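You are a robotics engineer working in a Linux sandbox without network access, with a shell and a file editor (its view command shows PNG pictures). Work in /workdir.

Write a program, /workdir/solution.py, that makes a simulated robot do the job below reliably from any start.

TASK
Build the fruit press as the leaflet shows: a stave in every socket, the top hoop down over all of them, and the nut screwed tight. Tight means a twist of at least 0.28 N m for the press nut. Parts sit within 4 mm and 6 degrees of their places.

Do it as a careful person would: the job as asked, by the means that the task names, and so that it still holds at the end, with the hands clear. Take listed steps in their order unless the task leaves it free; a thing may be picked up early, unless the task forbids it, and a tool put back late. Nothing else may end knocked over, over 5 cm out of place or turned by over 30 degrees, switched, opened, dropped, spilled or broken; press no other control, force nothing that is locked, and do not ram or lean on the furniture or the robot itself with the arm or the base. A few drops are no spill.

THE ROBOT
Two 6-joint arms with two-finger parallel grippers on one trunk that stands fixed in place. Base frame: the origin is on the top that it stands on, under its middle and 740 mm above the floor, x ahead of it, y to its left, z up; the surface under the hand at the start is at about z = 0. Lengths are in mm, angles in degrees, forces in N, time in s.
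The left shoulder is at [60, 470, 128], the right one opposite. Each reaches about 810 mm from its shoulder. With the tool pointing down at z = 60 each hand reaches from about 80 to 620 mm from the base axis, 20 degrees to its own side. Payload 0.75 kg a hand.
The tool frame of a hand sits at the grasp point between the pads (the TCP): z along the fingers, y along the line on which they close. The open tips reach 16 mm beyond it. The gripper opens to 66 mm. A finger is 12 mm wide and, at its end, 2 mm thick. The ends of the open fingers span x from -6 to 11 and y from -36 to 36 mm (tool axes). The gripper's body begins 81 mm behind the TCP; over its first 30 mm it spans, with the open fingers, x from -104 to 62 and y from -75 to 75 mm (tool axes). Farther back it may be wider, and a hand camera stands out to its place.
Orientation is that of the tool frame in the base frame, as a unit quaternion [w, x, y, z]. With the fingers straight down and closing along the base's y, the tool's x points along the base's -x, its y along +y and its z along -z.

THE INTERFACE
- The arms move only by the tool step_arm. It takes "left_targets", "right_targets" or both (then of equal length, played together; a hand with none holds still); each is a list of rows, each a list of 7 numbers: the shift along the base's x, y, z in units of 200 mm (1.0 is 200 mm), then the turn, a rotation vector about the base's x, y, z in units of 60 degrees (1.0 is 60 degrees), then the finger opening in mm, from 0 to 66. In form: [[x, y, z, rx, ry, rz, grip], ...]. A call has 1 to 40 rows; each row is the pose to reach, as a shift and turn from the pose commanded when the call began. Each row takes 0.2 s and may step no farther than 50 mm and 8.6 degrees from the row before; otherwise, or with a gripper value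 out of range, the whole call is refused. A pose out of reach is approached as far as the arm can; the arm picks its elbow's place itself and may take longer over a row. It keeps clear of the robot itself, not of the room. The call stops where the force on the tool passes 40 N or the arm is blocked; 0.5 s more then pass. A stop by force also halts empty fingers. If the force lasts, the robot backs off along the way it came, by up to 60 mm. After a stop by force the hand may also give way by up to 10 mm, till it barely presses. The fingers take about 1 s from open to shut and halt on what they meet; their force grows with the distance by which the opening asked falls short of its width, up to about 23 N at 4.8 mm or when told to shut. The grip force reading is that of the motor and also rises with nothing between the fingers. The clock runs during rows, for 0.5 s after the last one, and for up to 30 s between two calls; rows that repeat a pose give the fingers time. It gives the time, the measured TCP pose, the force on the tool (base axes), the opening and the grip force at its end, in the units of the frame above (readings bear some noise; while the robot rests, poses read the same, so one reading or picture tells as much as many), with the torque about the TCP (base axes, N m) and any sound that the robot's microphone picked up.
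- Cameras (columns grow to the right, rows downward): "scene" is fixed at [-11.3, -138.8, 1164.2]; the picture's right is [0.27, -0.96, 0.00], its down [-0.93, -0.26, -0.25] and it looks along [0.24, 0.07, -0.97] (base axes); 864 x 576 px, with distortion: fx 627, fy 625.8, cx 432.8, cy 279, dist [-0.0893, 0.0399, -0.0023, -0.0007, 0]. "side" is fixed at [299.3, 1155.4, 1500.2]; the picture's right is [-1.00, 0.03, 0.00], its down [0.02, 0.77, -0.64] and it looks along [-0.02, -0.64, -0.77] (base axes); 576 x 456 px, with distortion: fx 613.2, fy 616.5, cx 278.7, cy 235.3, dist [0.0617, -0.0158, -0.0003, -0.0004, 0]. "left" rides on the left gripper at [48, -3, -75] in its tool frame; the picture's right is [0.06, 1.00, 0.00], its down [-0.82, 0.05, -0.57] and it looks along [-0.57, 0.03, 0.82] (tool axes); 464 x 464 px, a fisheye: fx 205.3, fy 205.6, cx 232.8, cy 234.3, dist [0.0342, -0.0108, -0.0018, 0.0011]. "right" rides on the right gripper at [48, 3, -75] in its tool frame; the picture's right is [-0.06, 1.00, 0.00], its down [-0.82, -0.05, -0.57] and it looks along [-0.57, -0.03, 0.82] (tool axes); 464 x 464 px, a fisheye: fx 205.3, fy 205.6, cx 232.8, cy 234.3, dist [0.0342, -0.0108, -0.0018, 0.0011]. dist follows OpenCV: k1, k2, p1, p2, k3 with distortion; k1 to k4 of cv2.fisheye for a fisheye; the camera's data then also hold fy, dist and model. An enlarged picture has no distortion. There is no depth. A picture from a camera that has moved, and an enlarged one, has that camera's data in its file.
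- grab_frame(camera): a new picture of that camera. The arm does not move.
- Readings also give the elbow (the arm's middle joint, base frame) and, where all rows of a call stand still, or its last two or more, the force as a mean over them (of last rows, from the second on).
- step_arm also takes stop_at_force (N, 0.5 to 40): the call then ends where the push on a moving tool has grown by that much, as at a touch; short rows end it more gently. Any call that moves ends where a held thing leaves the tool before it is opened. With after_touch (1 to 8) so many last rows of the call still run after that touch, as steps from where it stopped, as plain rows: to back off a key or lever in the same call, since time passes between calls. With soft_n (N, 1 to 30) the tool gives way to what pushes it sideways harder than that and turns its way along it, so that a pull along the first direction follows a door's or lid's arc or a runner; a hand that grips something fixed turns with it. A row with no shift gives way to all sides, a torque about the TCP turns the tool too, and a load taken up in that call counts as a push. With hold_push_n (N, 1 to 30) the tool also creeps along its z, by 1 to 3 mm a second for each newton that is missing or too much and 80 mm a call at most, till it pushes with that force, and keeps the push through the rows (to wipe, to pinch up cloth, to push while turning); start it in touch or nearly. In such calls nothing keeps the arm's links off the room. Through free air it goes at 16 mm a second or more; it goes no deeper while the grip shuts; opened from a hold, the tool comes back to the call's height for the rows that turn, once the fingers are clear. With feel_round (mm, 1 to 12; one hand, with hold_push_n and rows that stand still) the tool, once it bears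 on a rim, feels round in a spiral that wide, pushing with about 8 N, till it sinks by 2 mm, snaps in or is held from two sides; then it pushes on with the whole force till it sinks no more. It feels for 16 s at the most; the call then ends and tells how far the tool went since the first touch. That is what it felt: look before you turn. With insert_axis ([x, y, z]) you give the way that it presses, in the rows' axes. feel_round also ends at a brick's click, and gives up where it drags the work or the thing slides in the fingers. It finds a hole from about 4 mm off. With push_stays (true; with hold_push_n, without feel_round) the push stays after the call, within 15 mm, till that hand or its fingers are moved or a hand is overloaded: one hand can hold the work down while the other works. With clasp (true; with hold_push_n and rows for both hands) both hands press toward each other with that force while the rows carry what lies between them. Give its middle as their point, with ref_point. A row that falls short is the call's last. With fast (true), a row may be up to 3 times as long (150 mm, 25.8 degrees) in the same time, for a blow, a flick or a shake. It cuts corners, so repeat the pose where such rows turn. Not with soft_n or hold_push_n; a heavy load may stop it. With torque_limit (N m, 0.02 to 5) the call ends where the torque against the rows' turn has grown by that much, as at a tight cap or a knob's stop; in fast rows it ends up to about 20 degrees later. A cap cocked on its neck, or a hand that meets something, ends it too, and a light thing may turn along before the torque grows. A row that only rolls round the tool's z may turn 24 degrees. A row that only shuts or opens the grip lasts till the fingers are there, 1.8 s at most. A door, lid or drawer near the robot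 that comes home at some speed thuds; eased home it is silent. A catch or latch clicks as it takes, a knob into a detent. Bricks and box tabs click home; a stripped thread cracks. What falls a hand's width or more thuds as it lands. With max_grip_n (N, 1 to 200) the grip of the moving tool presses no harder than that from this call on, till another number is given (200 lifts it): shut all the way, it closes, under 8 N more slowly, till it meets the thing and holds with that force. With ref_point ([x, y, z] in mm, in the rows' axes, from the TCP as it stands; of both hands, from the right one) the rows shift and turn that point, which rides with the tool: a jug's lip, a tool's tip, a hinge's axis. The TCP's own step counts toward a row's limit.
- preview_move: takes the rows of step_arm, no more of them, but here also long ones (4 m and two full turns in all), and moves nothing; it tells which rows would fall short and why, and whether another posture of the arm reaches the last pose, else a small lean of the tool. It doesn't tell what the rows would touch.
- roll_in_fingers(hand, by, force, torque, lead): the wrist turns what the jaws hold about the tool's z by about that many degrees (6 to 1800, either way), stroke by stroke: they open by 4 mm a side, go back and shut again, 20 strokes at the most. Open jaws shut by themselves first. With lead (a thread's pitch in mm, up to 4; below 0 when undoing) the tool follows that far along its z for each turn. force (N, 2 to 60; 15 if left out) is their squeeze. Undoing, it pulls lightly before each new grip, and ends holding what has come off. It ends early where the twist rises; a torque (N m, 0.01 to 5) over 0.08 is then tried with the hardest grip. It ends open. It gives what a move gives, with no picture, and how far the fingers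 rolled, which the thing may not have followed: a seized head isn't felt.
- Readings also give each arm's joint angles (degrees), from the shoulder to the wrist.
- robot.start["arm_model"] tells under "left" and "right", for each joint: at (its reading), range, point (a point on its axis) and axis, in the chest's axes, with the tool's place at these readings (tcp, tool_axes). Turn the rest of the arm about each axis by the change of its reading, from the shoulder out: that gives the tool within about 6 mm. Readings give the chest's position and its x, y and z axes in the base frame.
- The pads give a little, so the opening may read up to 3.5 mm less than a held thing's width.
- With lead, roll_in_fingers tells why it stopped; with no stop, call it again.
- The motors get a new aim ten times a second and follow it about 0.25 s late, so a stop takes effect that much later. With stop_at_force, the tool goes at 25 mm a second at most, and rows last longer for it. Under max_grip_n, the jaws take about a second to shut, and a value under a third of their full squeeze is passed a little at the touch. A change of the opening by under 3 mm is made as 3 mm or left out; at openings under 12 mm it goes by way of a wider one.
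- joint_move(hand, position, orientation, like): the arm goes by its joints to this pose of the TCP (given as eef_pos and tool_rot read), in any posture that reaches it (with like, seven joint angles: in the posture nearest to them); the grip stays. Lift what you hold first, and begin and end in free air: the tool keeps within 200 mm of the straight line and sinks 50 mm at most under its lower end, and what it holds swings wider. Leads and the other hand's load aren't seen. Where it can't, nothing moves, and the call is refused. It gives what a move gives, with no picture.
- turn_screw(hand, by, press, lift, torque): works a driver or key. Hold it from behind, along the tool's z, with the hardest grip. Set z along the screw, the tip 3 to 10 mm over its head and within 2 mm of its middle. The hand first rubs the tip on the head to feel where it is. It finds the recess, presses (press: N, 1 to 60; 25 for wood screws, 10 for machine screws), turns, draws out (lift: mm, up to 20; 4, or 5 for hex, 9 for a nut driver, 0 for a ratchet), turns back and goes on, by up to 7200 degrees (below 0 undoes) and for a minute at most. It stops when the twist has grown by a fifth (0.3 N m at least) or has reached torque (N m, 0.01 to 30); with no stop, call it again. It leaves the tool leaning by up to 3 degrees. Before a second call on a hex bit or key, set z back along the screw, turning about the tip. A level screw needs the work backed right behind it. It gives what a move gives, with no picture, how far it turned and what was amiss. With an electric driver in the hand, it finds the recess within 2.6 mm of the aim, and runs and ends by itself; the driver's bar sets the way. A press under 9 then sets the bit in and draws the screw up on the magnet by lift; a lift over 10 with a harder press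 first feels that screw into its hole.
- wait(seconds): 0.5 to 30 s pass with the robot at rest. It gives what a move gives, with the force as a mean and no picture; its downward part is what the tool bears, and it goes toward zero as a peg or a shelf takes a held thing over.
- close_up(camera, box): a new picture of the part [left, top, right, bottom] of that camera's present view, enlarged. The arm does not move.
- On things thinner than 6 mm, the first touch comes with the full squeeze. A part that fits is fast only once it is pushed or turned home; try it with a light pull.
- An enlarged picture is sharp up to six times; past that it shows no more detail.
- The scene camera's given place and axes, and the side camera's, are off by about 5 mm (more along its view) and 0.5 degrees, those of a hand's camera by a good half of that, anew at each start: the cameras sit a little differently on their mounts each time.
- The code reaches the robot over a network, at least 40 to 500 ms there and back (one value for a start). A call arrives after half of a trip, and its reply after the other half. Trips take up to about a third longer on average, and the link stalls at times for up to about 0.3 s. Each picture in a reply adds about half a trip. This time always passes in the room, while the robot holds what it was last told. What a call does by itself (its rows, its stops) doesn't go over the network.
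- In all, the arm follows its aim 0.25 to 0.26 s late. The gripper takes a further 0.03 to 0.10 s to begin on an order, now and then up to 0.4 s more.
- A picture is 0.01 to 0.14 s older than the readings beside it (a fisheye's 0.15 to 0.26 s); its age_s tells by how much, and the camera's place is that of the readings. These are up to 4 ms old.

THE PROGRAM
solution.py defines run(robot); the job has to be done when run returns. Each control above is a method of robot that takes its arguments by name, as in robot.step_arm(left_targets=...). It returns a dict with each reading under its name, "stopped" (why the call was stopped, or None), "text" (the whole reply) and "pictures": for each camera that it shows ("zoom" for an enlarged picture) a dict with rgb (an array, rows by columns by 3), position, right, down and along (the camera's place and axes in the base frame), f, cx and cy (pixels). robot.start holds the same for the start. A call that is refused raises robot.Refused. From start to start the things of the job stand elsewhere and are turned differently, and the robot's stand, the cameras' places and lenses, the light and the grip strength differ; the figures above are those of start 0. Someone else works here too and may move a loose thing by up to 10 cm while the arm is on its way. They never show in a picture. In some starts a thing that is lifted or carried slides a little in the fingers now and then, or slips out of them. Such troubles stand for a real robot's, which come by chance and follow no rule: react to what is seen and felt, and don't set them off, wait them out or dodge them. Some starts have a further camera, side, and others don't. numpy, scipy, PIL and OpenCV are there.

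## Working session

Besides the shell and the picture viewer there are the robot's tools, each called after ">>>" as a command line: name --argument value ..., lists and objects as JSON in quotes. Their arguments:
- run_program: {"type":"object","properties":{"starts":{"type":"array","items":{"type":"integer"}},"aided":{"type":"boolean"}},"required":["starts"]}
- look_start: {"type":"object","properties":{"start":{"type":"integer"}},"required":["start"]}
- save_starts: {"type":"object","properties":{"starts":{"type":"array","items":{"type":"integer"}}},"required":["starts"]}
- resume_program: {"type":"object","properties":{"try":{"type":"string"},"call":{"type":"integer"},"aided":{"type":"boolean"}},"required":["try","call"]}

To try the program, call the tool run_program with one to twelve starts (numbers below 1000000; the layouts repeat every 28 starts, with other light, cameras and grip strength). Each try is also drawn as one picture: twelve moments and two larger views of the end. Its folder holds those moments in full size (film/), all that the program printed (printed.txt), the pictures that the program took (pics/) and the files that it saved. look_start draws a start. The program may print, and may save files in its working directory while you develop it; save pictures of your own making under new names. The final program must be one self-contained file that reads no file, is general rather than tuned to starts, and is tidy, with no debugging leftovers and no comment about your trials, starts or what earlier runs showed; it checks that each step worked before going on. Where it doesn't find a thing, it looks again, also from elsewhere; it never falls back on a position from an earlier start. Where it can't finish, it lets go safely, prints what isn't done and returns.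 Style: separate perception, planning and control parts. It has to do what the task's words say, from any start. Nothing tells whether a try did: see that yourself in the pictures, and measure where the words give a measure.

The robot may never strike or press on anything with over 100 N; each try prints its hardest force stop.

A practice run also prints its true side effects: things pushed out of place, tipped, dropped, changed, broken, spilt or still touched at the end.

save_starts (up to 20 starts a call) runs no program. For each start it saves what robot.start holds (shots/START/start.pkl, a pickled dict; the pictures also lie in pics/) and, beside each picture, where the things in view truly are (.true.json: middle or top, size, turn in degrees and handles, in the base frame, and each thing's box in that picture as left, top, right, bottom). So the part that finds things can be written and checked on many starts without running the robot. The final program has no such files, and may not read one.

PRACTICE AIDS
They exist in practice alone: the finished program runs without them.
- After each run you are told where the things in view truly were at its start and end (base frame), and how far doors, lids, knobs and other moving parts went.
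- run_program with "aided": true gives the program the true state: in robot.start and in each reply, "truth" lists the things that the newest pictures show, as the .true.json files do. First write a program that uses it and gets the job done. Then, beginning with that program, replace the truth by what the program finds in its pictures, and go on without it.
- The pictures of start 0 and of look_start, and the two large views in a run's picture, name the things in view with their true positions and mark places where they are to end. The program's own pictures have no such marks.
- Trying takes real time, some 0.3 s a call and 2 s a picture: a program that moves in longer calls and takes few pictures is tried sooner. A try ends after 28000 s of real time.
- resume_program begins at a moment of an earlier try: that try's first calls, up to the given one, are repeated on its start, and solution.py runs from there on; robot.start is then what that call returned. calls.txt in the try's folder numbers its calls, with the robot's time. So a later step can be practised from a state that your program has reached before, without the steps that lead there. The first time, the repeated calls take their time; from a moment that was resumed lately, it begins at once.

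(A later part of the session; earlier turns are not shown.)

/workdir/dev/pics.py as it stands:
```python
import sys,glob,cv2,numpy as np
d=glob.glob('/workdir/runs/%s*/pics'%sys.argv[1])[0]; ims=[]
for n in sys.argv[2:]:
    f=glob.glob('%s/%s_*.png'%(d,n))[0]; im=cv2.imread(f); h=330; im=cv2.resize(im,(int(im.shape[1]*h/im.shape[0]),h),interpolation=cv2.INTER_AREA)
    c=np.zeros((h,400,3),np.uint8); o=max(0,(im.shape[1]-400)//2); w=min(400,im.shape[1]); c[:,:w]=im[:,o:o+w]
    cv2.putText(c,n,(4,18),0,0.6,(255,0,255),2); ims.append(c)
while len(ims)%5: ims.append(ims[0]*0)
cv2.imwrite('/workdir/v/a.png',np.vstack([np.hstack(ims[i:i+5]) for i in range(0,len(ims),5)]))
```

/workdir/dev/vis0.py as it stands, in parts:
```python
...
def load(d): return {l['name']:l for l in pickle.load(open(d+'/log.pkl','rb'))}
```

>>> run_program --starts '[985955,435833,930485,705950,252560,788403,605201,377138,523532,606845,232688,501532]'

```text
start 985955: the program ran to its end; ended at 1193 s after 605 calls; force stops 0; side effects: none; picture: runs/042_start985955/film.png
truly, at the start (base frame, mm): strainer disc middle [208.0, -181.0, 8.0], turned -180.0 degrees; lower hoop middle [391.0, 473.0, 10.0], turned -176.0 degrees; top hoop middle [303.0, -327.0, 10.0], turned -1.0 degrees; oak stave middle [91.0, 205.0, 61.0], turned 1.0 degrees; oak stave middle [136.0, 205.0, 61.0], turned 1.0 degrees; oak stave middle [181.0, 206.0, 61.0], turned 1.0 degrees; oak stave middle [226.0, 206.0, 61.0], turned 1.0 degrees; oak stave middle [271.0, 207.0, 61.0], turned 1.0 degrees; oak stave middle [222.0, 282.0, 61.0], turned 19.0 degrees; oak stave middle [264.0, 297.0, 61.0], turned 19.0 degrees; oak stave middle [307.0, 311.0, 61.0], turned 19.0 degrees; oak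 stave middle [349.0, 326.0, 61.0], turned 19.0 degrees; oak stave middle [392.0, 341.0, 61.0], turned 19.0 degrees; press plate middle [438.0, 104.0, 13.0], turned 178.0 degrees; press block middle [99.0, -43.0, 20.0], turned 134.0 degrees; press block middle [140.0, -312.0, 20.0], turned -5.0 degrees
truly, at the end (base frame, mm): strainer disc middle [260.0, 29.0, 48.0], turned 172.0 degrees; lower hoop middle [260.0, 30.0, 72.0], turned -175.0 degrees; top hoop middle [259.0, 32.0, 144.0], turned 74.0 degrees; oak stave middle [306.0, -4.0, 95.0], turned -36.0 degrees; oak stave middle [318.0, 30.0, 95.0], turned 0.0 degrees; oak stave middle [278.0, 86.0, 95.0], turned 72.0 degrees; oak stave middle [242.0, 86.0, 95.0], turned 108.0 degrees; oak stave middle [213.0, -4.0, 95.0], turned 36.0 degrees; oak stave middle [307.0, 64.0, 95.0], turned 37.0 degrees; oak stave middle [243.0, -25.0, 95.0], turned 72.0 degrees; oak stave middle [213.0, 64.0, 95.0], turned -36.0 degrees; oak stave middle [202.0, 30.0, 95.0], turned 0.0 degrees; oak stave middle [278.0, -24.0, 95.0], turned -72.0 degrees; press plate middle [260.0, 30.0, 68.0], turned 164.0 degrees; press block middle [261.0, 31.0, 99.0], turned 88.0 degrees; press block middle [258.0, 29.0, 138.0], turned 180.0 degrees
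The press is built and its nut is tight.

start 435833: the program ran to its end; ended at 1267 s after 659 calls; force stops 0; side effects: none; picture: runs/042_start435833/film.png
truly, at the start (base frame, mm): strainer disc middle [132.0, 70.0, 8.0], turned -9.0 degrees; lower hoop middle [520.0, 517.0, 10.0], turned 82.0 degrees; top hoop middle [272.0, -311.0, 10.0], turned 102.0 degrees; oak stave middle [238.0, 258.0, 61.0], turned -21.0 degrees; oak stave middle [280.0, 243.0, 61.0], turned -21.0 degrees; oak stave middle [322.0, 227.0, 61.0], turned -21.0 degrees; oak stave middle [364.0, 211.0, 61.0], turned -21.0 degrees; oak stave middle [406.0, 195.0, 61.0], turned -21.0 degrees; oak stave middle [212.0, 384.0, 61.0], turned -4.0 degrees; oak stave middle [257.0, 381.0, 61.0], turned -4.0 degrees; oak stave middle [302.0, 378.0, 61.0], turned -4.0 degrees; oak stave middle [347.0, 375.0, 61.0], turned -4.0 degrees; oak stave middle [391.0, 372.0, 61.0], turned -4.0 degrees; press plate middle [524.0, 121.0, 13.0], turned 107.0 degrees; press block middle [72.0, -204.0, 20.0], turned -25.0 degrees; press block middle [145.0, -67.0, 20.0], turned 178.0 degrees
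truly, at the end (base frame, mm): strainer disc middle [311.0, 80.0, 48.0], turned 7.0 degrees; lower hoop middle [309.0, 80.0, 72.0], turned 67.0 degrees; top hoop middle [309.0, 81.0, 144.0], turned 175.0 degrees; oak stave middle [327.0, 25.0, 95.0], turned 108.0 degrees; oak stave middle [368.0, 80.0, 95.0], turned 0.0 degrees; oak stave middle [328.0, 135.0, 95.0], turned 72.0 degrees; oak stave middle [357.0, 114.0, 95.0], turned 36.0 degrees; oak stave middle [357.0, 46.0, 95.0], turned -36.0 degrees; oak stave middle [263.0, 114.0, 95.0], turned -36.0 degrees; oak stave middle [292.0, 25.0, 95.0], turned 72.0 degrees; oak stave middle [292.0, 135.0, 95.0], turned 108.0 degrees; oak stave middle [252.0, 80.0, 95.0], turned 0.0 degrees; oak stave middle [264.0, 46.0, 95.0], turned 36.0 degrees; press plate middle [310.0, 80.0, 68.0], turned 112.0 degrees; press block middle [311.0, 78.0, 138.0], turned -1.0 degrees; press block middle [310.0, 81.0, 99.0], turned 90.0 degrees
Setback: the press plate has moved
The press is built and its nut is tight.

start 930485: the program ran to its end; ended at 1320 s after 675 calls; force stops 0; side effects: none; picture: runs/042_start930485/film.png
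truly, at the start (base frame, mm): strainer disc middle [136.0, -235.0, 8.0], turned -65.0 degrees; lower hoop middle [401.0, 240.0, 10.0], turned -8.0 degrees; top hoop middle [300.0, -395.0, 10.0], turned -77.0 degrees; oak stave middle [105.0, -1.0, 61.0], turned 32.0 degrees; oak stave middle [143.0, 23.0, 61.0], turned 32.0 degrees; oak stave middle [181.0, 47.0, 61.0], turned 32.0 degrees; oak stave middle [219.0, 71.0, 61.0], turned 32.0 degrees; oak stave middle [257.0, 96.0, 61.0], turned 32.0 degrees; oak stave middle [68.0, 203.0, 61.0], turned -2.0 degrees; oak stave middle [113.0, 201.0, 61.0], turned -2.0 degrees; oak stave middle [158.0, 200.0, 61.0], turned -2.0 degrees; oak stave middle [203.0, 198.0, 61.0], turned -2.0 degrees; oak stave middle [248.0, 197.0, 61.0], turned -2.0 degrees; press plate middle [437.0, -75.0, 13.0], turned -136.0 degrees; press block middle [235.0, -539.0, 20.0], turned -157.0 degrees; press block middle [259.0, -227.0, 20.0], turned -99.0 degrees
truly, at the end (base frame, mm): strainer disc middle [260.0, -70.0, 48.0], turned -86.0 degrees; lower hoop middle [259.0, -69.0, 72.0], turned -112.0 degrees; top hoop middle [260.0, -69.0, 144.0], turned -31.0 degrees; oak stave middle [307.0, -36.0, 95.0], turned 36.0 degrees; oak stave middle [277.0, -125.0, 95.0], turned -72.0 degrees; oak stave middle [318.0, -70.0, 95.0], turned -1.0 degrees; oak stave middle [307.0, -103.0, 95.0], turned -36.0 degrees; oak stave middle [278.0, -15.0, 95.0], turned 72.0 degrees; oak stave middle [214.0, -104.0, 95.0], turned 36.0 degrees; oak stave middle [242.0, -125.0, 95.0], turned -108.0 degrees; oak stave middle [243.0, -15.0, 95.0], turned 108.0 degrees; oak stave middle [202.0, -70.0, 95.0], turned 0.0 degrees; oak stave middle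 [213.0, -36.0, 95.0], turned -36.0 degrees; press plate middle [261.0, -70.0, 68.0], turned -122.0 degrees; press block middle [260.0, -69.0, 138.0], turned -180.0 degrees; press block middle [261.0, -69.0, 99.0], turned -90.0 degrees
Setback: the left arm was stopped: stopped in row 8 (left hand): the held thing left the tool; the commanded pose is now the measured one
The press is built and its nut is tight.

start 705950: the program ran to its end; ended at 1305 s after 567 calls; force stops 0; side effects: none; picture: runs/042_start705950/film.png
truly, at the start (base frame, mm): strainer disc middle [129.0, -66.0, 8.0], turned -34.0 degrees; lower hoop middle [506.0, 452.0, 10.0], turned 80.0 degrees; top hoop middle [405.0, -439.0, 10.0], turned 72.0 degrees; oak stave middle [277.0, 168.0, 61.0], turned -5.0 degrees; oak stave middle [322.0, 164.0, 61.0], turned -5.0 degrees; oak stave middle [367.0, 160.0, 61.0], turned -5.0 degrees; oak stave middle [412.0, 156.0, 61.0], turned -5.0 degrees; oak stave middle [457.0, 152.0, 61.0], turned -5.0 degrees; oak stave middle [105.0, 306.0, 61.0], turned 1.0 degrees; oak stave middle [150.0, 307.0, 61.0], turned 1.0 degrees; oak stave middle [195.0, 308.0, 61.0], turned 1.0 degrees; oak stave middle [240.0, 309.0, 61.0], turned 1.0 degrees; oak stave middle [285.0, 310.0, 61.0], turned 1.0 degrees; press plate middle [332.0, -152.0, 13.0], turned 36.0 degrees; press block middle [218.0, -288.0, 20.0], turned -162.0 degrees; press block middle [195.0, -377.0, 20.0], turned -132.0 degrees
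truly, at the end (base frame, mm): strainer disc middle [310.0, 30.0, 48.0], turned -6.0 degrees; lower hoop middle [309.0, 30.0, 72.0], turned -23.0 degrees; top hoop middle [311.0, 31.0, 144.0], turned 160.0 degrees; oak stave middle [328.0, -25.0, 95.0], turned -73.0 degrees; oak stave middle [357.0, 64.0, 95.0], turned 36.0 degrees; oak stave middle [292.0, -25.0, 95.0], turned 72.0 degrees; oak stave middle [264.0, -4.0, 95.0], turned 36.0 degrees; oak stave middle [357.0, -5.0, 95.0], turned -36.0 degrees; oak stave middle [368.0, 30.0, 95.0], turned 0.0 degrees; oak stave middle [328.0, 85.0, 95.0], turned 72.0 degrees; oak stave middle [292.0, 85.0, 95.0], turned 108.0 degrees; oak stave middle [263.0, 64.0, 95.0], turned -36.0 degrees; oak stave middle [252.0, 30.0, 95.0], turned 0.0 degrees; press plate middle [310.0, 30.0, 68.0], turned 37.0 degrees; press block middle [312.0, 30.0, 99.0], turned -88.0 degrees; press block middle [309.0, 31.0, 138.0], turned -1.0 degrees
The press is built and its nut is tight.

start 252560: the program ran to its end; ended at 1178 s after 602 calls; force stops 0; side effects: none; picture: runs/042_start252560/film.png
truly, at the start (base frame, mm): strainer disc middle [209.0, -312.0, 8.0], turned 72.0 degrees; lower hoop middle [566.0, 356.0, 10.0], turned -77.0 degrees; top hoop middle [383.0, -408.0, 10.0], turned 129.0 degrees; oak stave middle [266.0, 167.0, 61.0], turned 6.0 degrees; oak stave middle [311.0, 171.0, 61.0], turned 6.0 degrees; oak stave middle [356.0, 176.0, 61.0], turned 6.0 degrees; oak stave middle [401.0, 180.0, 61.0], turned 6.0 degrees; oak stave middle [446.0, 185.0, 61.0], turned 6.0 degrees; oak stave middle [197.0, 261.0, 61.0], turned -3.0 degrees; oak stave middle [242.0, 258.0,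 61.0], turned -3.0 degrees; oak stave middle [287.0, 256.0, 61.0], turned -3.0 degrees; oak stave middle [331.0, 254.0, 61.0], turned -3.0 degrees; oak stave middle [376.0, 251.0, 61.0], turned -3.0 degrees; press plate middle [133.0, -102.0, 13.0], turned 142.0 degrees; press block middle [136.0, 21.0, 20.0], turned -13.0 degrees; press block middle [462.0, -159.0, 20.0], turned -115.0 degrees
truly, at the end (base frame, mm): strainer disc middle [310.0, 31.0, 48.0], turned -7.0 degrees; lower hoop middle [309.0, 30.0, 72.0], turned -112.0 degrees; top hoop middle [311.0, 32.0, 144.0], turned 158.0 degrees; oak stave middle [328.0, -25.0, 95.0], turned -72.0 degrees; oak stave middle [368.0, 30.0, 95.0], turned -1.0 degrees; oak stave middle [357.0, 64.0, 95.0], turned 36.0 degrees; oak stave middle [292.0, -25.0, 95.0], turned 72.0 degrees; oak stave middle [263.0, -4.0, 95.0], turned 36.0 degrees; oak stave middle [328.0, 85.0, 95.0], turned 72.0 degrees; oak stave middle [292.0, 86.0, 95.0], turned 108.0 degrees; oak stave middle [263.0, 64.0, 95.0], turned -36.0 degrees; oak stave middle [252.0, 30.0, 95.0], turned 0.0 degrees; oak stave middle [357.0, -5.0, 95.0], turned -37.0 degrees; press plate middle [310.0, 30.0, 68.0], turned 157.0 degrees; press block middle [311.0, 29.0, 138.0], turned 0.0 degrees; press block middle [309.0, 31.0, 99.0], turned -90.0 degrees
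Setback: the press block has moved
The press is built and its nut is tight.

start 788403: the program ran to its end; ended at 1258 s after 626 calls; force stops 0; side effects: none; picture: runs/042_start788403/film.png
truly, at the start (base frame, mm): strainer disc middle [522.0, -45.0, 8.0], turned 105.0 degrees; lower hoop middle [439.0, 385.0, 10.0], turned -10.0 degrees; top hoop middle [381.0, -378.0, 10.0], turned 116.0 degrees; oak stave middle [108.0, 64.0, 61.0], turned 25.0 degrees; oak stave middle [149.0, 83.0, 61.0], turned 25.0 degrees; oak stave middle [189.0, 102.0, 61.0], turned 25.0 degrees; oak stave middle [230.0, 121.0, 61.0], turned 25.0 degrees; oak stave middle [271.0, 139.0, 61.0], turned 25.0 degrees; oak stave middle [262.0, 237.0, 61.0], turned 5.0 degrees; oak stave middle [307.0, 241.0, 61.0], turned 5.0 degrees; oak stave middle [352.0, 245.0, 61.0], turned 5.0 degrees; oak stave middle [397.0, 248.0, 61.0], turned 5.0 degrees; oak stave middle [442.0, 252.0, 61.0], turned 5.0 degrees; press plate middle [361.0, -179.0, 13.0], turned -143.0 degrees; press block middle [96.0, -276.0, 20.0], turned 135.0 degrees; press block middle [194.0, -369.0, 20.0], turned 133.0 degrees
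truly, at the end (base frame, mm): strainer disc middle [310.0, -21.0, 48.0], turned 113.0 degrees; lower hoop middle [310.0, -20.0, 72.0], turned -142.0 degrees; top hoop middle [312.0, -21.0, 144.0], turned -171.0 degrees; oak stave middle [368.0, -20.0, 95.0], turned 0.0 degrees; oak stave middle [328.0, -75.0, 95.0], turned -72.0 degrees; oak stave middle [357.0, -54.0, 95.0], turned -36.0 degrees; oak stave middle [357.0, 14.0, 95.0], turned 36.0 degrees; oak stave middle [328.0, 35.0, 95.0], turned 72.0 degrees; oak stave middle [292.0, -75.0, 95.0], turned 71.0 degrees; oak stave middle [263.0, -54.0, 95.0], turned 36.0 degrees; oak stave middle [293.0, 35.0, 95.0], turned 109.0 degrees; oak stave middle [263.0, 14.0, 95.0], turned -36.0 degrees; oak stave middle [253.0, -20.0, 95.0], turned 0.0 degrees; press plate middle [310.0, -19.0, 68.0], turned -129.0 degrees; press block middle [311.0, -22.0, 99.0], turned 89.0 degrees; press block middle [310.0, -19.0, 138.0], turned 1.0 degrees
The press is built and its nut is tight.

start 605201: the program ran to its end; ended at 1463 s after 694 calls; force stops 0; side effects: none; picture: runs/042_start605201/film.png
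truly, at the start (base frame, mm): strainer disc middle [475.0, -46.0, 8.0], turned 95.0 degrees; lower hoop middle [355.0, 307.0, 10.0], turned 103.0 degrees; top hoop middle [416.0, -504.0, 10.0], turned 168.0 degrees; oak stave middle [109.0, -15.0, 61.0], turned 12.0 degrees; oak stave middle [153.0, -6.0, 61.0], turned 12.0 degrees; oak stave middle [198.0, 3.0, 61.0], turned 12.0 degrees; oak stave middle [242.0, 12.0, 61.0], turned 12.0 degrees; oak stave middle [286.0, 21.0, 61.0], turned 12.0 degrees; oak stave middle [284.0, 134.0, 61.0], turned 7.0 degrees; oak stave middle [329.0, 139.0, 61.0], turned 7.0 degrees; oak stave middle [373.0, 145.0, 61.0], turned 7.0 degrees; oak stave middle [418.0, 150.0, 61.0], turned 7.0 degrees; oak stave middle [463.0, 155.0, 61.0], turned 7.0 degrees; press plate middle [408.0, -296.0, 13.0], turned 64.0 degrees; press block middle [163.0, -135.0, 20.0], turned -62.0 degrees; press block middle [226.0, -436.0, 20.0], turned -8.0 degrees
truly, at the end (base frame, mm): strainer disc middle [311.0, -120.0, 48.0], turned 95.0 degrees; lower hoop middle [310.0, -120.0, 72.0], turned -36.0 degrees; top hoop middle [310.0, -120.0, 144.0], turned -130.0 degrees; oak stave middle [357.0, -85.0, 95.0], turned 36.0 degrees; oak stave middle [328.0, -65.0, 95.0], turned -108.0 degrees; oak stave middle [368.0, -120.0, 95.0], turned 0.0 degrees; oak stave middle [328.0, -175.0, 95.0], turned -72.0 degrees; oak stave middle [357.0, -154.0, 95.0], turned -36.0 degrees; oak stave middle [264.0, -154.0, 95.0], turned 36.0 degrees; oak stave middle [292.0, -175.0, 95.0], turned -109.0 degrees; oak stave middle [252.0, -120.0, 95.0], turned 0.0 degrees; oak stave middle [263.0, -86.0, 95.0], turned -36.0 degrees; oak stave middle [292.0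, -65.0, 95.0], turned -72.0 degrees; press plate middle [310.0, -119.0, 68.0], turned 76.0 degrees; press block middle [308.0, -119.0, 138.0], turned -179.0 degrees; press block middle [310.0, -120.0, 99.0], turned 90.0 degrees
Setback: the right arm was stopped: stopped in row 8 (right hand): the held thing left the tool; the commanded pose is now the measured one
The press is built and its nut is tight.

start 377138: the program ran to its end; ended at 1619 s after 747 calls; force stops 0; side effects: none; picture: runs/042_start377138/film.png
truly, at the start (base frame, mm): strainer disc middle [221.0, -60.0, 8.0], turned -99.0 degrees; lower hoop middle [454.0, 479.0, 10.0], turned -43.0 degrees; top hoop middle [312.0, -254.0, 10.0], turned 87.0 degrees; oak stave middle [153.0, 244.0, 61.0], turned -1.0 degrees; oak stave middle [198.0, 243.0, 61.0], turned -1.0 degrees; oak stave middle [243.0, 242.0, 61.0], turned -1.0 degrees; oak stave middle [288.0, 241.0, 61.0], turned -1.0 degrees; oak stave middle [333.0, 240.0, 61.0], turned -1.0 degrees; oak stave middle [220.0, 340.0, 61.0], turned -3.0 degrees; oak stave middle [265.0, 338.0, 61.0], turned -3.0 degrees; oak stave middle [310.0, 335.0, 61.0], turned -3.0 degrees; oak stave middle [355.0, 333.0, 61.0], turned -3.0 degrees; oak stave middle [400.0, 330.0, 61.0], turned -3.0 degrees; press plate middle [382.0, -55.0, 13.0], turned 160.0 degrees; press block middle [10.0, -89.0, 20.0], turned 169.0 degrees; press block middle [69.0, -247.0, 20.0], turned 160.0 degrees
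truly, at the end (base frame, mm): strainer disc middle [310.0, 80.0, 48.0], turned -83.0 degrees; lower hoop middle [310.0, 80.0, 72.0], turned -148.0 degrees; top hoop middle [310.0, 80.0, 144.0], turned 42.0 degrees; oak stave middle [356.0, 46.0, 95.0], turned -36.0 degrees; oak stave middle [368.0, 80.0, 95.0], turned 0.0 degrees; oak stave middle [328.0, 135.0, 95.0], turned 72.0 degrees; oak stave middle [357.0, 114.0, 95.0], turned 36.0 degrees; oak stave middle [292.0, 135.0, 95.0], turned 108.0 degrees; oak stave middle [293.0, 25.0, 95.0], turned 72.0 degrees; oak stave middle [263.0, 114.0, 95.0], turned -36.0 degrees; oak stave middle [252.0, 80.0, 95.0], turned 0.0 degrees; oak stave middle [263.0, 46.0, 95.0], turned 36.0 degrees; oak stave middle [328.0, 25.0, 95.0], turned -73.0 degrees; press plate middle [310.0, 81.0, 68.0], turned 150.0 degrees; press block middle [311.0, 80.0, 138.0], turned -1.0 degrees; press block middle [309.0, 79.0, 99.0], turned 91.0 degrees
Setback: the right arm was stopped: stopped in row 8 (right hand): the held thing left the tool; the commanded pose is now the measured one
Setback: the left arm was stopped: stopped in row 10 (left hand): the held thing left the tool; the commanded pose is now the measured one
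Setback: the press nut was missed
Setback: there is no free way
The press is built and its nut is tight.

start 523532: the program ran to its end; ended at 1175 s after 527 calls; force stops 14, the hardest at 40 N; side effects: none; picture: runs/042_start523532/film.png
truly, at the start (base frame, mm): strainer disc middle [241.0, -60.0, 8.0], turned -94.0 degrees; lower hoop middle [442.0, 601.0, 10.0], turned 70.0 degrees; top hoop middle [59.0, -234.0, 10.0], turned 14.0 degrees; oak stave middle [331.0, 303.0, 61.0], turned 3.0 degrees; oak stave middle [376.0, 305.0, 61.0], turned 3.0 degrees; oak stave middle [421.0, 308.0, 61.0], turned 3.0 degrees; oak stave middle [466.0, 310.0, 61.0], turned 3.0 degrees; oak stave middle [511.0, 313.0, 61.0], turned 3.0 degrees; oak stave middle [238.0, 403.0, 61.0], turned 9.0 degrees; oak stave middle [282.0, 409.0, 61.0], turned 9.0 degrees; oak stave middle [327.0, 416.0, 61.0], turned 9.0 degrees; oak stave middle [371.0, 423.0, 61.0], turned 9.0 degrees; oak stave middle [416.0, 429.0, 61.0], turned 9.0 degrees; press plate middle [427.0, -242.0, 13.0], turned -31.0 degrees; press block middle [358.0, -122.0, 20.0], turned -42.0 degrees; press block middle [94.0, -42.0, 20.0], turned 105.0 degrees
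truly, at the end (base frame, mm): strainer disc middle [309.0, 130.0, 48.0], turned -83.0 degrees; lower hoop middle [311.0, 130.0, 72.0], turned -51.0 degrees; top hoop middle [64.0, -157.0, 10.0], turned 16.0 degrees; oak stave middle [328.0, 75.0, 95.0], turned 108.0 degrees; oak stave middle [357.0, 96.0, 95.0], turned -36.0 degrees; oak stave middle [368.0, 130.0, 95.0], turned 0.0 degrees; oak stave middle [328.0, 185.0, 95.0], turned 72.0 degrees; oak stave middle [252.0, 130.0, 95.0], turned 0.0 degrees; oak stave middle [263.0, 164.0, 95.0], turned -36.0 degrees; oak stave middle [293.0, 185.0, 95.0], turned 108.0 degrees; oak stave middle [357.0, 164.0, 95.0], turned 36.0 degrees; oak stave middle [292.0, 74.0, 95.0], turned 72.0 degrees; oak stave middle [264.0, 96.0, 95.0], turned 36.0 degrees; press plate middle [427.0, -242.0, 13.0], turned -31.0 degrees; press block middle [358.0, -122.0, 20.0], turned -42.0 degrees; press block middle [94.0, -42.0, 20.0], turned 105.0 degrees
Setback: the left arm was stopped: stopped in row 3 (left hand): the force on the tool passed its limit at 40 N (the readings are from after the stop); the commanded pose is now the measured one
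Setback: the right arm was stopped: stopped in row 4 (right hand): the arm was blocked (upper arm on something outside); the commanded pose is now the measured one
Setback: the right arm was stopped: stopped in row 5 (right hand): the arm was blocked; the commanded pose is now the measured one
Setback: the right arm was stopped: stopped in row 6 (right hand): the arm was blocked; the commanded pose is now the measured one
Setback: the right arm was stopped: stopped in row 5 (right hand): the arm was blocked (upper arm on something outside); the commanded pose is now the measured one
Setback: the right arm was stopped: stopped in row 5 (right hand): the arm was blocked; the commanded pose is now the measured one
Setback: the right arm was stopped: stopped in row 6 (right hand): the arm was blocked; the commanded pose is now the measured one
Setback: the right arm was stopped: stopped in row 5 (right hand): the arm was blocked; the commanded pose is now the measured one
Setback: the right arm was stopped: stopped in row 5 (right hand): the arm was blocked; the commanded pose is now the measured one
Setback: the right arm was stopped: stopped in row 6 (right hand): the arm was blocked; the commanded pose is now the measured one
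Setback: the right arm was stopped: stopped in row 4 (right hand): the arm was blocked (upper arm on something outside); the commanded pose is now the measured one
Setback: the right arm was stopped: stopped in row 5 (right hand): the arm was blocked; the commanded pose is now the measured one
Setback: the right arm was stopped: stopped in row 6 (right hand): the arm was blocked; the commanded pose is now the measured one
Setback: the right arm was stopped: stopped in row 4 (right hand): the arm was blocked (upper arm on something outside); the commanded pose is now the measured one
Stopped: the top hoop could not be fitted
Not done: a top hoop is not fitted
Not done: a press plate is not fitted
Not done: a press block is not fitted
Not done: a press block is not fitted
Not done: a washer is not fitted
Not done: a press nut is not fitted
Not done: the press nut is not tight

start 606845: the program ran to its end; ended at 1146 s after 587 calls; force stops 0; side effects: none; picture: runs/042_start606845/film.png
truly, at the start (base frame, mm): strainer disc middle [133.0, -128.0, 8.0], turned -63.0 degrees; lower hoop middle [544.0, 293.0, 10.0], turned -90.0 degrees; top hoop middle [380.0, -345.0, 10.0], turned 117.0 degrees; oak stave middle [109.0, 88.0, 61.0], turned 33.0 degrees; oak stave middle [147.0, 113.0, 61.0], turned 33.0 degrees; oak stave middle [185.0, 137.0, 61.0], turned 33.0 degrees; oak stave middle [223.0, 161.0, 61.0], turned 33.0 degrees; oak stave middle [261.0, 186.0, 61.0], turned 33.0 degrees; oak stave middle [208.0, 268.0, 61.0], turned 2.0 degrees; oak stave middle [253.0, 269.0, 61.0], turned 2.0 degrees; oak stave middle [298.0, 271.0, 61.0], turned 2.0 degrees; oak stave middle [343.0, 272.0, 61.0], turned 2.0 degrees; oak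 stave middle [388.0, 274.0, 61.0], turned 2.0 degrees; press plate middle [462.0, 34.0, 13.0], turned 125.0 degrees; press block middle [63.0, -275.0, 20.0], turned -137.0 degrees; press block middle [354.0, -144.0, 20.0], turned -71.0 degrees
truly, at the end (base frame, mm): strainer disc middle [311.0, 30.0, 48.0], turned -38.0 degrees; lower hoop middle [310.0, 29.0, 72.0], turned -106.0 degrees; top hoop middle [310.0, 31.0, 144.0], turned 130.0 degrees; oak stave middle [357.0, -4.0, 95.0], turned -36.0 degrees; oak stave middle [328.0, -25.0, 95.0], turned -72.0 degrees; oak stave middle [357.0, 64.0, 95.0], turned 36.0 degrees; oak stave middle [328.0, 85.0, 95.0], turned 72.0 degrees; oak stave middle [368.0, 30.0, 95.0], turned 0.0 degrees; oak stave middle [293.0, -25.0, 95.0], turned 72.0 degrees; oak stave middle [293.0, 85.0, 95.0], turned 108.0 degrees; oak stave middle [263.0, 64.0, 95.0], turned -36.0 degrees; oak stave middle [264.0, -4.0, 95.0], turned 36.0 degrees; oak stave middle [252.0, 30.0, 95.0], turned 0.0 degrees; press plate middle [310.0, 31.0, 68.0], turned 95.0 degrees; press block middle [310.0, 31.0, 139.0], turned 0.0 degrees; press block middle [310.0, 29.0, 100.0], turned -89.0 degrees
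Setback: the washer has moved
Setback: the washer has moved
Setback: the washer has moved
Setback: the washer has moved
Setback: the washer has moved
Setback: the washer has moved
Setback: the washer has moved
Setback: the washer has moved
Setback: the washer has moved
Setback: the washer has moved
Setback: the washer has moved
Setback: the washer has moved
Setback: the washer has moved
Setback: the washer has moved
Stopped: the washer could not be fitted
Not done: a washer is not fitted
Not done: a press nut is not fitted
Not done: the press nut is not tight

start 232688: the program ran to its end; ended at 1321 s after 659 calls; force stops 0; side effects: none; picture: runs/042_start232688/film.png
truly, at the start (base frame, mm): strainer disc middle [355.0, -226.0, 8.0], turned 159.0 degrees; lower hoop middle [370.0, 381.0, 10.0], turned -11.0 degrees; top hoop middle [240.0, -507.0, 10.0], turned -112.0 degrees; oak stave middle [181.0, 101.0, 61.0], turned -2.0 degrees; oak stave middle [226.0, 100.0, 61.0], turned -2.0 degrees; oak stave middle [271.0, 99.0, 61.0], turned -2.0 degrees; oak stave middle [316.0, 98.0, 61.0], turned -2.0 degrees; oak stave middle [361.0, 96.0, 61.0], turned -2.0 degrees; oak stave middle [160.0, 180.0, 61.0], turned 0.0 degrees; oak stave middle [205.0, 180.0, 61.0], turned 0.0 degrees; oak stave middle [250.0, 180.0, 61.0], turned 0.0 degrees; oak stave middle [295.0, 180.0, 61.0], turned 0.0 degrees; oak stave middle [340.0, 180.0, 61.0], turned 0.0 degrees; press plate middle [135.0, -203.0, 13.0], turned -143.0 degrees; press block middle [386.0, -354.0, 20.0], turned -128.0 degrees; press block middle [198.0, -329.0, 20.0], turned -53.0 degrees
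truly, at the end (base frame, mm): strainer disc middle [260.0, -70.0, 48.0], turned 174.0 degrees; lower hoop middle [259.0, -70.0, 72.0], turned 22.0 degrees; top hoop middle [259.0, -69.0, 144.0], turned -23.0 degrees; oak stave middle [277.0, -125.0, 95.0], turned -72.0 degrees; oak stave middle [318.0, -70.0, 95.0], turned 0.0 degrees; oak stave middle [306.0, -104.0, 95.0], turned -36.0 degrees; oak stave middle [278.0, -15.0, 95.0], turned 72.0 degrees; oak stave middle [242.0, -125.0, 95.0], turned -108.0 degrees; oak stave middle [307.0, -36.0, 95.0], turned 36.0 degrees; oak stave middle [213.0, -105.0, 95.0], turned 37.0 degrees; oak stave middle [242.0, -15.0, 95.0], turned 108.0 degrees; oak stave middle [202.0, -70.0, 95.0], turned 0.0 degrees; oak stave middle [213.0, -36.0, 95.0], turned -36.0 degrees; press plate middle [261.0, -70.0, 68.0], turned -156.0 degrees; press block middle [260.0, -71.0, 99.0], turned -90.0 degrees; press block middle [259.0, -70.0, 138.0], turned -180.0 degrees
The press is built and its nut is tight.

start 501532: the program ran to its end; ended at 1289 s after 626 calls; force stops 0; side effects: none; picture: runs/042_start501532/film.png
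truly, at the start (base frame, mm): strainer disc middle [244.0, -84.0, 8.0], turned 33.0 degrees; lower hoop middle [406.0, 633.0, 10.0], turned -107.0 degrees; top hoop middle [394.0, -270.0, 10.0], turned -121.0 degrees; oak stave middle [285.0, 302.0, 61.0], turned -13.0 degrees; oak stave middle [329.0, 293.0, 61.0], turned -13.0 degrees; oak stave middle [373.0, 283.0, 61.0], turned -13.0 degrees; oak stave middle [417.0, 273.0, 61.0], turned -13.0 degrees; oak stave middle [461.0, 263.0, 61.0], turned -13.0 degrees; oak stave middle [292.0, 384.0, 61.0], turned 3.0 degrees; oak stave middle [337.0, 386.0, 61.0], turned 3.0 degrees; oak stave middle [382.0, 388.0, 61.0], turned 3.0 degrees; oak stave middle [427.0, 390.0, 61.0], turned 3.0 degrees; oak stave middle [472.0, 393.0, 61.0], turned 3.0 degrees; press plate middle [445.0, 6.0, 13.0], turned 97.0 degrees; press block middle [131.0, 89.0, 20.0], turned 28.0 degrees; press block middle [157.0, -215.0, 20.0], turned 27.0 degrees
truly, at the end (base frame, mm): strainer disc middle [310.0, 130.0, 48.0], turned 51.0 degrees; lower hoop middle [311.0, 130.0, 72.0], turned -138.0 degrees; top hoop middle [310.0, 131.0, 144.0], turned 179.0 degrees; oak stave middle [328.0, 75.0, 95.0], turned 108.0 degrees; oak stave middle [368.0, 130.0, 95.0], turned 0.0 degrees; oak stave middle [357.0, 164.0, 95.0], turned 36.0 degrees; oak stave middle [263.0, 164.0, 95.0], turned -36.0 degrees; oak stave middle [263.0, 96.0, 95.0], turned 36.0 degrees; oak stave middle [357.0, 96.0, 95.0], turned -36.0 degrees; oak stave middle [328.0, 185.0, 95.0], turned 72.0 degrees; oak stave middle [292.0, 185.0, 95.0], turned 108.0 degrees; oak stave middle [292.0, 75.0, 95.0], turned 72.0 degrees; oak stave middle [252.0, 130.0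, 95.0], turned 0.0 degrees; press plate middle [311.0, 129.0, 68.0], turned 99.0 degrees; press block middle [311.0, 130.0, 99.0], turned 86.0 degrees; press block middle [309.0, 130.0, 138.0], turned 179.0 degrees
Setback: the top hoop has moved
The press is built and its nut is tight.
```

```bash
cd /workdir; md5sum solution.py; ls runs/042_start523532/film runs/042_start606845/film; sed -n '395,530p' runs/042_start523532/calls.txt | tr '\n' ';'; echo; ls runs/042_start523532/pics | grep png | awk -F_ '$1>=400' | tr '\n' ' '; echo; ls runs/042_start606845/pics | grep png | awk -F_ '$1>=470' | tr '\n' ' '
```

```text
d55031d0c06105075e192c7a290476ba  solution.py
runs/042_start523532/film:
00_0s.png
01_42s.png
02_94s.png
03_175s.png
04_304s.png
05_470s.png
06_646s.png
07_815s.png
08_893s.png
09_966s.png
10_1059s.png
11_1175s.png

runs/042_start606845/film:
00_0s.png
01_74s.png
02_177s.png
03_375s.png
04_730s.png
05_902s.png
06_960s.png
07_1002s.png
08_1062s.png
09_1109s.png
10_1129s.png
11_1146s.png
395 845.5 s grab_frame;396 846.4 s close_up;397 851.5 s close_up;398 856.1 s step_arm;399 859.2 s step_arm;400 861.0 s step_arm;401 863.8 s step_arm;402 865.8 s step_arm;403 868.6 s step_arm;404 870.6 s step_arm;405 873.5 s step_arm;406 875.6 s step_arm;407 878.2 s step_arm;408 880.3 s step_arm;409 883.1 s step_arm;410 885.4 s step_arm;411 888.2 s step_arm;412 891.6 s step_arm;413 892.7 s joint_move;414 893.1 s grab_frame;415 893.6 s close_up;416 898.0 s close_up;417 903.5 s step_arm;418 906.4 s step_arm;419 909.4 s step_arm;420 910.5 s joint_move;421 910.8 s grab_frame;422 916.7 s step_arm;423 918.0 s step_arm;424 918.3 s grab_frame;425 919.2 s close_up;426 923.7 s close_up;427 928.4 s step_arm;428 931.4 s step_arm;429 933.3 s step_arm;430 936.4 s step_arm;431 938.3 s step_arm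;432 941.2 s step_arm;433 943.2 s step_arm;434 946.4 s step_arm;435 948.5 s step_arm;436 951.5 s step_arm;437 953.6 s step_arm;438 956.6 s step_arm;439 960.4 s step_arm;440 961.5 s joint_move;441 961.9 s grab_frame;442 962.4 s close_up;443 963.2 s close_up;444 964.0 s close_up;445 964.8 s close_up;446 965.6 s close_up;447 966.5 s grab_frame;448 967.0 s close_up;449 972.9 s close_up;450 978.6 s step_arm;451 981.6 s step_arm;452 984.5 s step_arm;453 985.6 s joint_move;454 986.0 s grab_frame;455 991.9 s step_arm;456 993.1 s step_arm;457 993.5 s grab_frame;458 994.4 s close_up;459 999.3 s close_up;460 1003.6 s step_arm;461 1006.5 s step_arm;462 1008.4 s step_arm;463 1011.3 s step_arm;464 1013.2 s step_arm;465 1015.9 s step_arm;466 1017.9 s step_arm;467 1020.9 s step_arm;468 1022.9 s step_arm;469 1025.7 s step_arm;470 1027.8 s step_arm;471 1030.8 s step_arm;472 1032.9 s step_arm;473 1035.8 s step_arm;474 1039.6 s step_arm;475 1040.7 s joint_move;476 1041.0 s grab_frame;477 1041.6 s close_up;478 1045.7 s close_up;479 1051.4 s step_arm;480 1054.3 s step_arm;481 1057.3 s step_arm;482 1058.4 s joint_move;483 1058.7 s grab_frame;484 1064.7 s step_arm;485 1066.0 s step_arm;486 1066.4 s grab_frame;487 1067.2 s close_up;488 1072.2 s close_up;489 1077.2 s step_arm;490 1080.0 s step_arm;491 1081.8 s step_arm;492 1084.7 s step_arm;493 1086.5 s step_arm;494 1089.6 s step_arm;495 1091.6 s step_arm;496 1094.5 s step_arm;497 1096.5 s step_arm;498 1099.5 s step_arm;499 1101.6 s step_arm;500 1104.5 s step_arm;501 1107.0 s step_arm;502 1109.9 s step_arm;503 1113.7 s step_arm;504 1114.8 s joint_move;505 1115.2 s grab_frame;506 1115.8 s close_up;507 1120.7 s close_up;508 1126.6 s step_arm;509 1129.6 s step_arm;510 1132.8 s step_arm;511 1133.9 s joint_move;512 1134.2 s grab_frame;513 1140.2 s step_arm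;514 1141.5 s step_arm;515 1141.8 s grab_frame;516 1142.7 s close_up;517 1146.8 s close_up;518 1151.8 s step_arm;519 1154.6 s step_arm;520 1156.4 s step_arm;521 1159.5 s step_arm;522 1161.5 s step_arm;523 1164.5 s step_arm;524 1166.5 s step_arm;525 1169.5 s step_arm;526 1171.5 s step_arm;527 1174.5 s step_arm;
428_scene.png 429_zoom.png 430_zoom.png 431_zoom.png 432_zoom.png 433_zoom.png 434_scene.png 435_zoom.png 436_zoom.png 441_scene.png 444_right.png 445_zoom.png 446_zoom.png 464_scene.png 465_zoom.png 466_zoom.png 471_scene.png 474_right.png 475_zoom.png 476_zoom.png 492_scene.png 493_zoom.png 494_zoom.png 495_zoom.png 496_zoom.png 497_zoom.png 498_scene.png 499_zoom.png 500_zoom.png 505_scene.png 508_right.png 509_zoom.png 510_zoom.png 528_scene.png 529_zoom.png 530_zoom.png 535_scene.png 538_right.png 539_zoom.png 540_zoom.png 558_scene.png 559_zoom.png 560_zoom.png 565_scene.png 568_right.png 569_zoom.png 570_zoom.png 
475_zoom.png 478_zoom.png 481_zoom.png 485_zoom.png 487_zoom.png 488_right.png 499_zoom.png 510_zoom.png 514_zoom.png 517_scene.png 518_zoom.png 519_zoom.png 520_scene.png 521_zoom.png 524_zoom.png 526_scene.png 527_zoom.png 528_zoom.png 529_scene.png 530_zoom.png 533_zoom.png 535_scene.png 536_zoom.png 537_zoom.png 538_scene.png 539_zoom.png 542_zoom.png 544_scene.png 545_zoom.png 546_zoom.png 547_scene.png 548_zoom.png 551_zoom.png 553_scene.png 554_zoom.png 555_zoom.png 556_scene.png 557_zoom.png 560_zoom.png 562_scene.png 563_zoom.png 564_zoom.png 565_scene.png 566_zoom.png 569_zoom.png 571_scene.png 572_zoom.png 573_zoom.png 574_scene.png 575_zoom.png 578_zoom.png 580_scene.png 581_zoom.png 582_zoom.png 583_scene.png 584_zoom.png 587_zoom.png 589_scene.png 590_zoom.png 591_zoom.png 592_scene.png 593_zoom.png 596_zoom.png 598_scene.png 599_zoom.png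 600_zoom.png 601_scene.png 602_zoom.png 605_zoom.png 607_scene.png 608_zoom.png 609_zoom.png 610_scene.png 611_zoom.png 614_zoom.png 616_scene.png 617_zoom.png 618_zoom.png 619_scene.png 620_zoom.png 623_zoom.png 625_scene.png 626_zoom.png 627_zoom.png 628_scene.png 629_zoom.png 632_zoom.png 634_scene.png 635_zoom.png 636_zoom.png 637_scene.png 638_zoom.png 
```

View /workdir/runs/042_start523532/film.png

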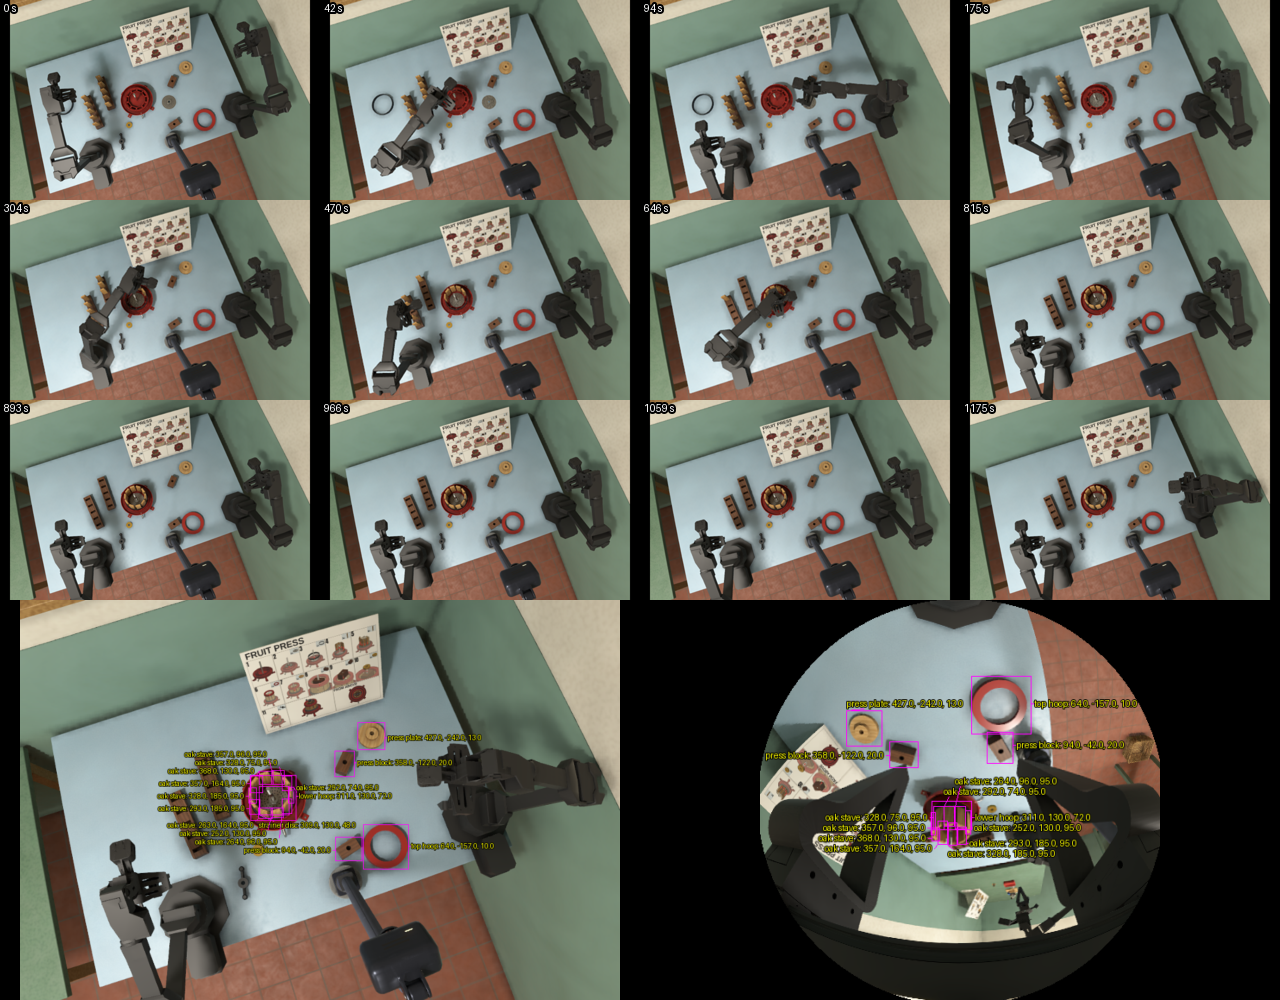

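View /workdir/runs/042_start606845/film.png

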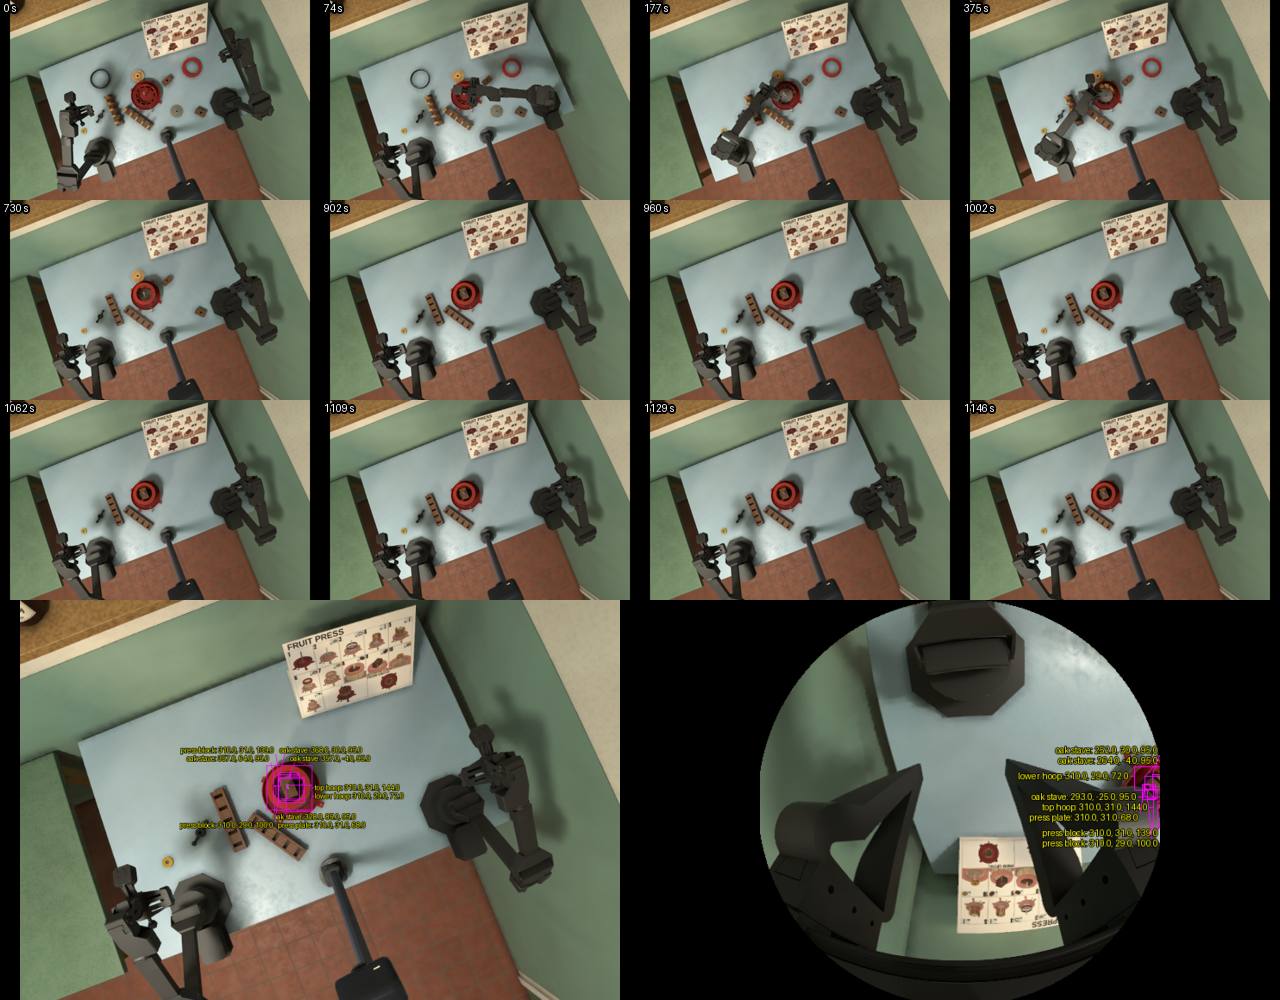

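```bash
cd /workdir; python3 dev/pics.py 042_start606845 514 517 518 519 521 524 527 528 530 533; sed -n 965,1012p solution.py; sed -n 100,112p solution.py; sed -n '380,398p' runs/042_start523532/calls.txt | tr '\n' ';';  ls runs/042_start523532/pics | grep png | awk -F_ '$1>=370 && $1<=446' | tr '\n' ' '; sed -n '340,380p' runs/042_start523532/calls.txt | tr '\n' ';'; python3 - <<'E'
import json,glob
for l in (13,16):
    pass
print(606845%28,523532%28)
for f in glob.glob('/workdir/shots/%d/pics/*.true.json'%(606845%28))+glob.glob('/workdir/shots/%d/*.true.json'%(606845%28)):
    for t in json.load(open(f)):
        if isinstance(t,dict) and 'washer' in str(t): print(f,t)
E
```

```text
def misplacement(view, shoulders):
    """What has to be done to the given pose of a fixed camera for the arms' feet to show where they stand."""
    fit = measure(view, foot_plates(shoulders), np.eye(4), (0.1, 0.1, 0.5, 10, 10, 8))
    return inverse(fit.pose) if fit.support > 0.4 else np.eye(4)


def fit_press(view, start, spread, yaws, others=()):
    """Fits the press by its round rims first, and then by its sockets and feet at the best of these yaws."""
    def worth(T):
        edges, _, normals = visible_edges(view, PRESS.shape, T, others)
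        return agreement(view, 1.5, carry(T, edges[:, 0]), normals) + 0.05 * colour_match(view, FEET, T) if len(edges) else 0

    pivot = carry(start, (0, 0, 60))
    T = measure(view, RIMS, start, (*spread[:2], 0.01, *spread[3:]), others, pivot).pose
    T = max((T @ upright(0, 0, 0, yaw) for yaw in yaws), key=worth)
    return measure(view, PRESS.shape, T, (0.7, 0.7, 1, 1.5, 1.5, 3), others, pivot)


def seek_press(view, T, others):
    """Fits the press when the camera may be some centimetres and degrees off."""
    places = itertools.islice(sweep(view, PRESS, [(value - 70, value + 70) for value in T[:2, 3]]), 1)
    starts = [T] + [upright(*U[:2, 3], 0, yaw_of(T)) for U in places]
    return max((fit_press(view, start, (3, 3, 0, 8, 8, 10), np.arange(-14, 15, 1.5), others) for start in starts),
               key=lambda fit: fit.support)


def confirm(view, kind, starts, others=()):
    """Looks in an enlarged picture for a thing near the starts.  Gives the proof of it, 0 if it is not seen, and its pose.

    Edges that are hidden prove nothing.
    """
    def proof(fit):
        if fit.count <= 40 or fit.support <= 0.55 or conviction(close, kind, fit) <= 0.35:
            return 0
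        return fit.count / len(facing_edges(close, kind.shape, fit.pose)) * np.sqrt(colour_match(close, kind, fit.pose))

    close = view.closer(np.concatenate([carry(T, kind.shape.frame(10)) for T in starts]))
    if kind is PRESS:
        fits = [fit_press(close, T, kind.spread(T, 0.6, 2, 2, 6), np.arange(-90, 90, 1.5)) for T in starts]
    else:
        fits = [measure(close, kind.shape, T, kind.spread(T, 0.6, 2, 2.3, 6), others) for T in starts]
    return max(((proof(fit), fit.pose) for fit in fits), key=lambda pair: pair[0])


# =============================================================================
# Perception: finding a thing that has fallen
# =============================================================================


def step_between(A, B, pivot):
    """The step for which nudged(A, step, pivot) is B."""
    D = B @ inverse(A)
    return np.r_[turn_of(D), carry(D, pivot) - pivot]


def differs(A, B, angle, distance):
    step = step_between(A, B, A[:3, 3])
    return norm(step[:3]) > angle or norm(step[3:]) > distance


def blend(A, B, share):
380 815.5 s close_up;381 816.2 s close_up;382 817.0 s close_up;383 817.8 s close_up;384 818.6 s close_up;385 819.4 s grab_frame;386 820.0 s close_up;387 824.9 s close_up;388 830.4 s step_arm;389 833.5 s step_arm;390 836.5 s step_arm;391 837.6 s joint_move;392 837.9 s grab_frame;393 843.8 s step_arm;394 845.1 s step_arm;395 845.5 s grab_frame;396 846.4 s close_up;397 851.5 s close_up;398 856.1 s step_arm;371_zoom.png 372_left.png 380_zoom.png 383_zoom.png 386_zoom.png 394_zoom.png 428_scene.png 429_zoom.png 430_zoom.png 431_zoom.png 432_zoom.png 433_zoom.png 434_scene.png 435_zoom.png 436_zoom.png 441_scene.png 444_right.png 445_zoom.png 446_zoom.png 340 707.0 s close_up;341 708.7 s step_arm;342 710.2 s step_arm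;343 711.5 s step_arm;344 712.7 s step_arm;345 714.0 s step_arm;346 715.3 s step_arm;347 718.0 s step_arm;348 718.3 s close_up;349 721.7 s step_arm;350 724.5 s step_arm;351 725.8 s step_arm;352 730.3 s step_arm;353 733.1 s step_arm;354 737.3 s step_arm;355 740.2 s step_arm;356 744.3 s step_arm;357 746.5 s step_arm;358 752.0 s step_arm;359 754.8 s step_arm;360 757.2 s step_arm;361 760.0 s step_arm;362 762.1 s step_arm;363 765.0 s step_arm;364 769.4 s step_arm;365 772.3 s step_arm;366 776.4 s step_arm;367 779.2 s step_arm;368 782.6 s step_arm;369 785.5 s step_arm;370 789.6 s step_arm;371 792.5 s step_arm;372 795.2 s step_arm;373 798.0 s step_arm;374 800.0 s step_arm;375 802.7 s step_arm;376 804.2 s step_arm;377 813.4 s step_arm;378 814.5 s joint_move;379 814.9 s grab_frame;380 815.5 s close_up;1 16
```

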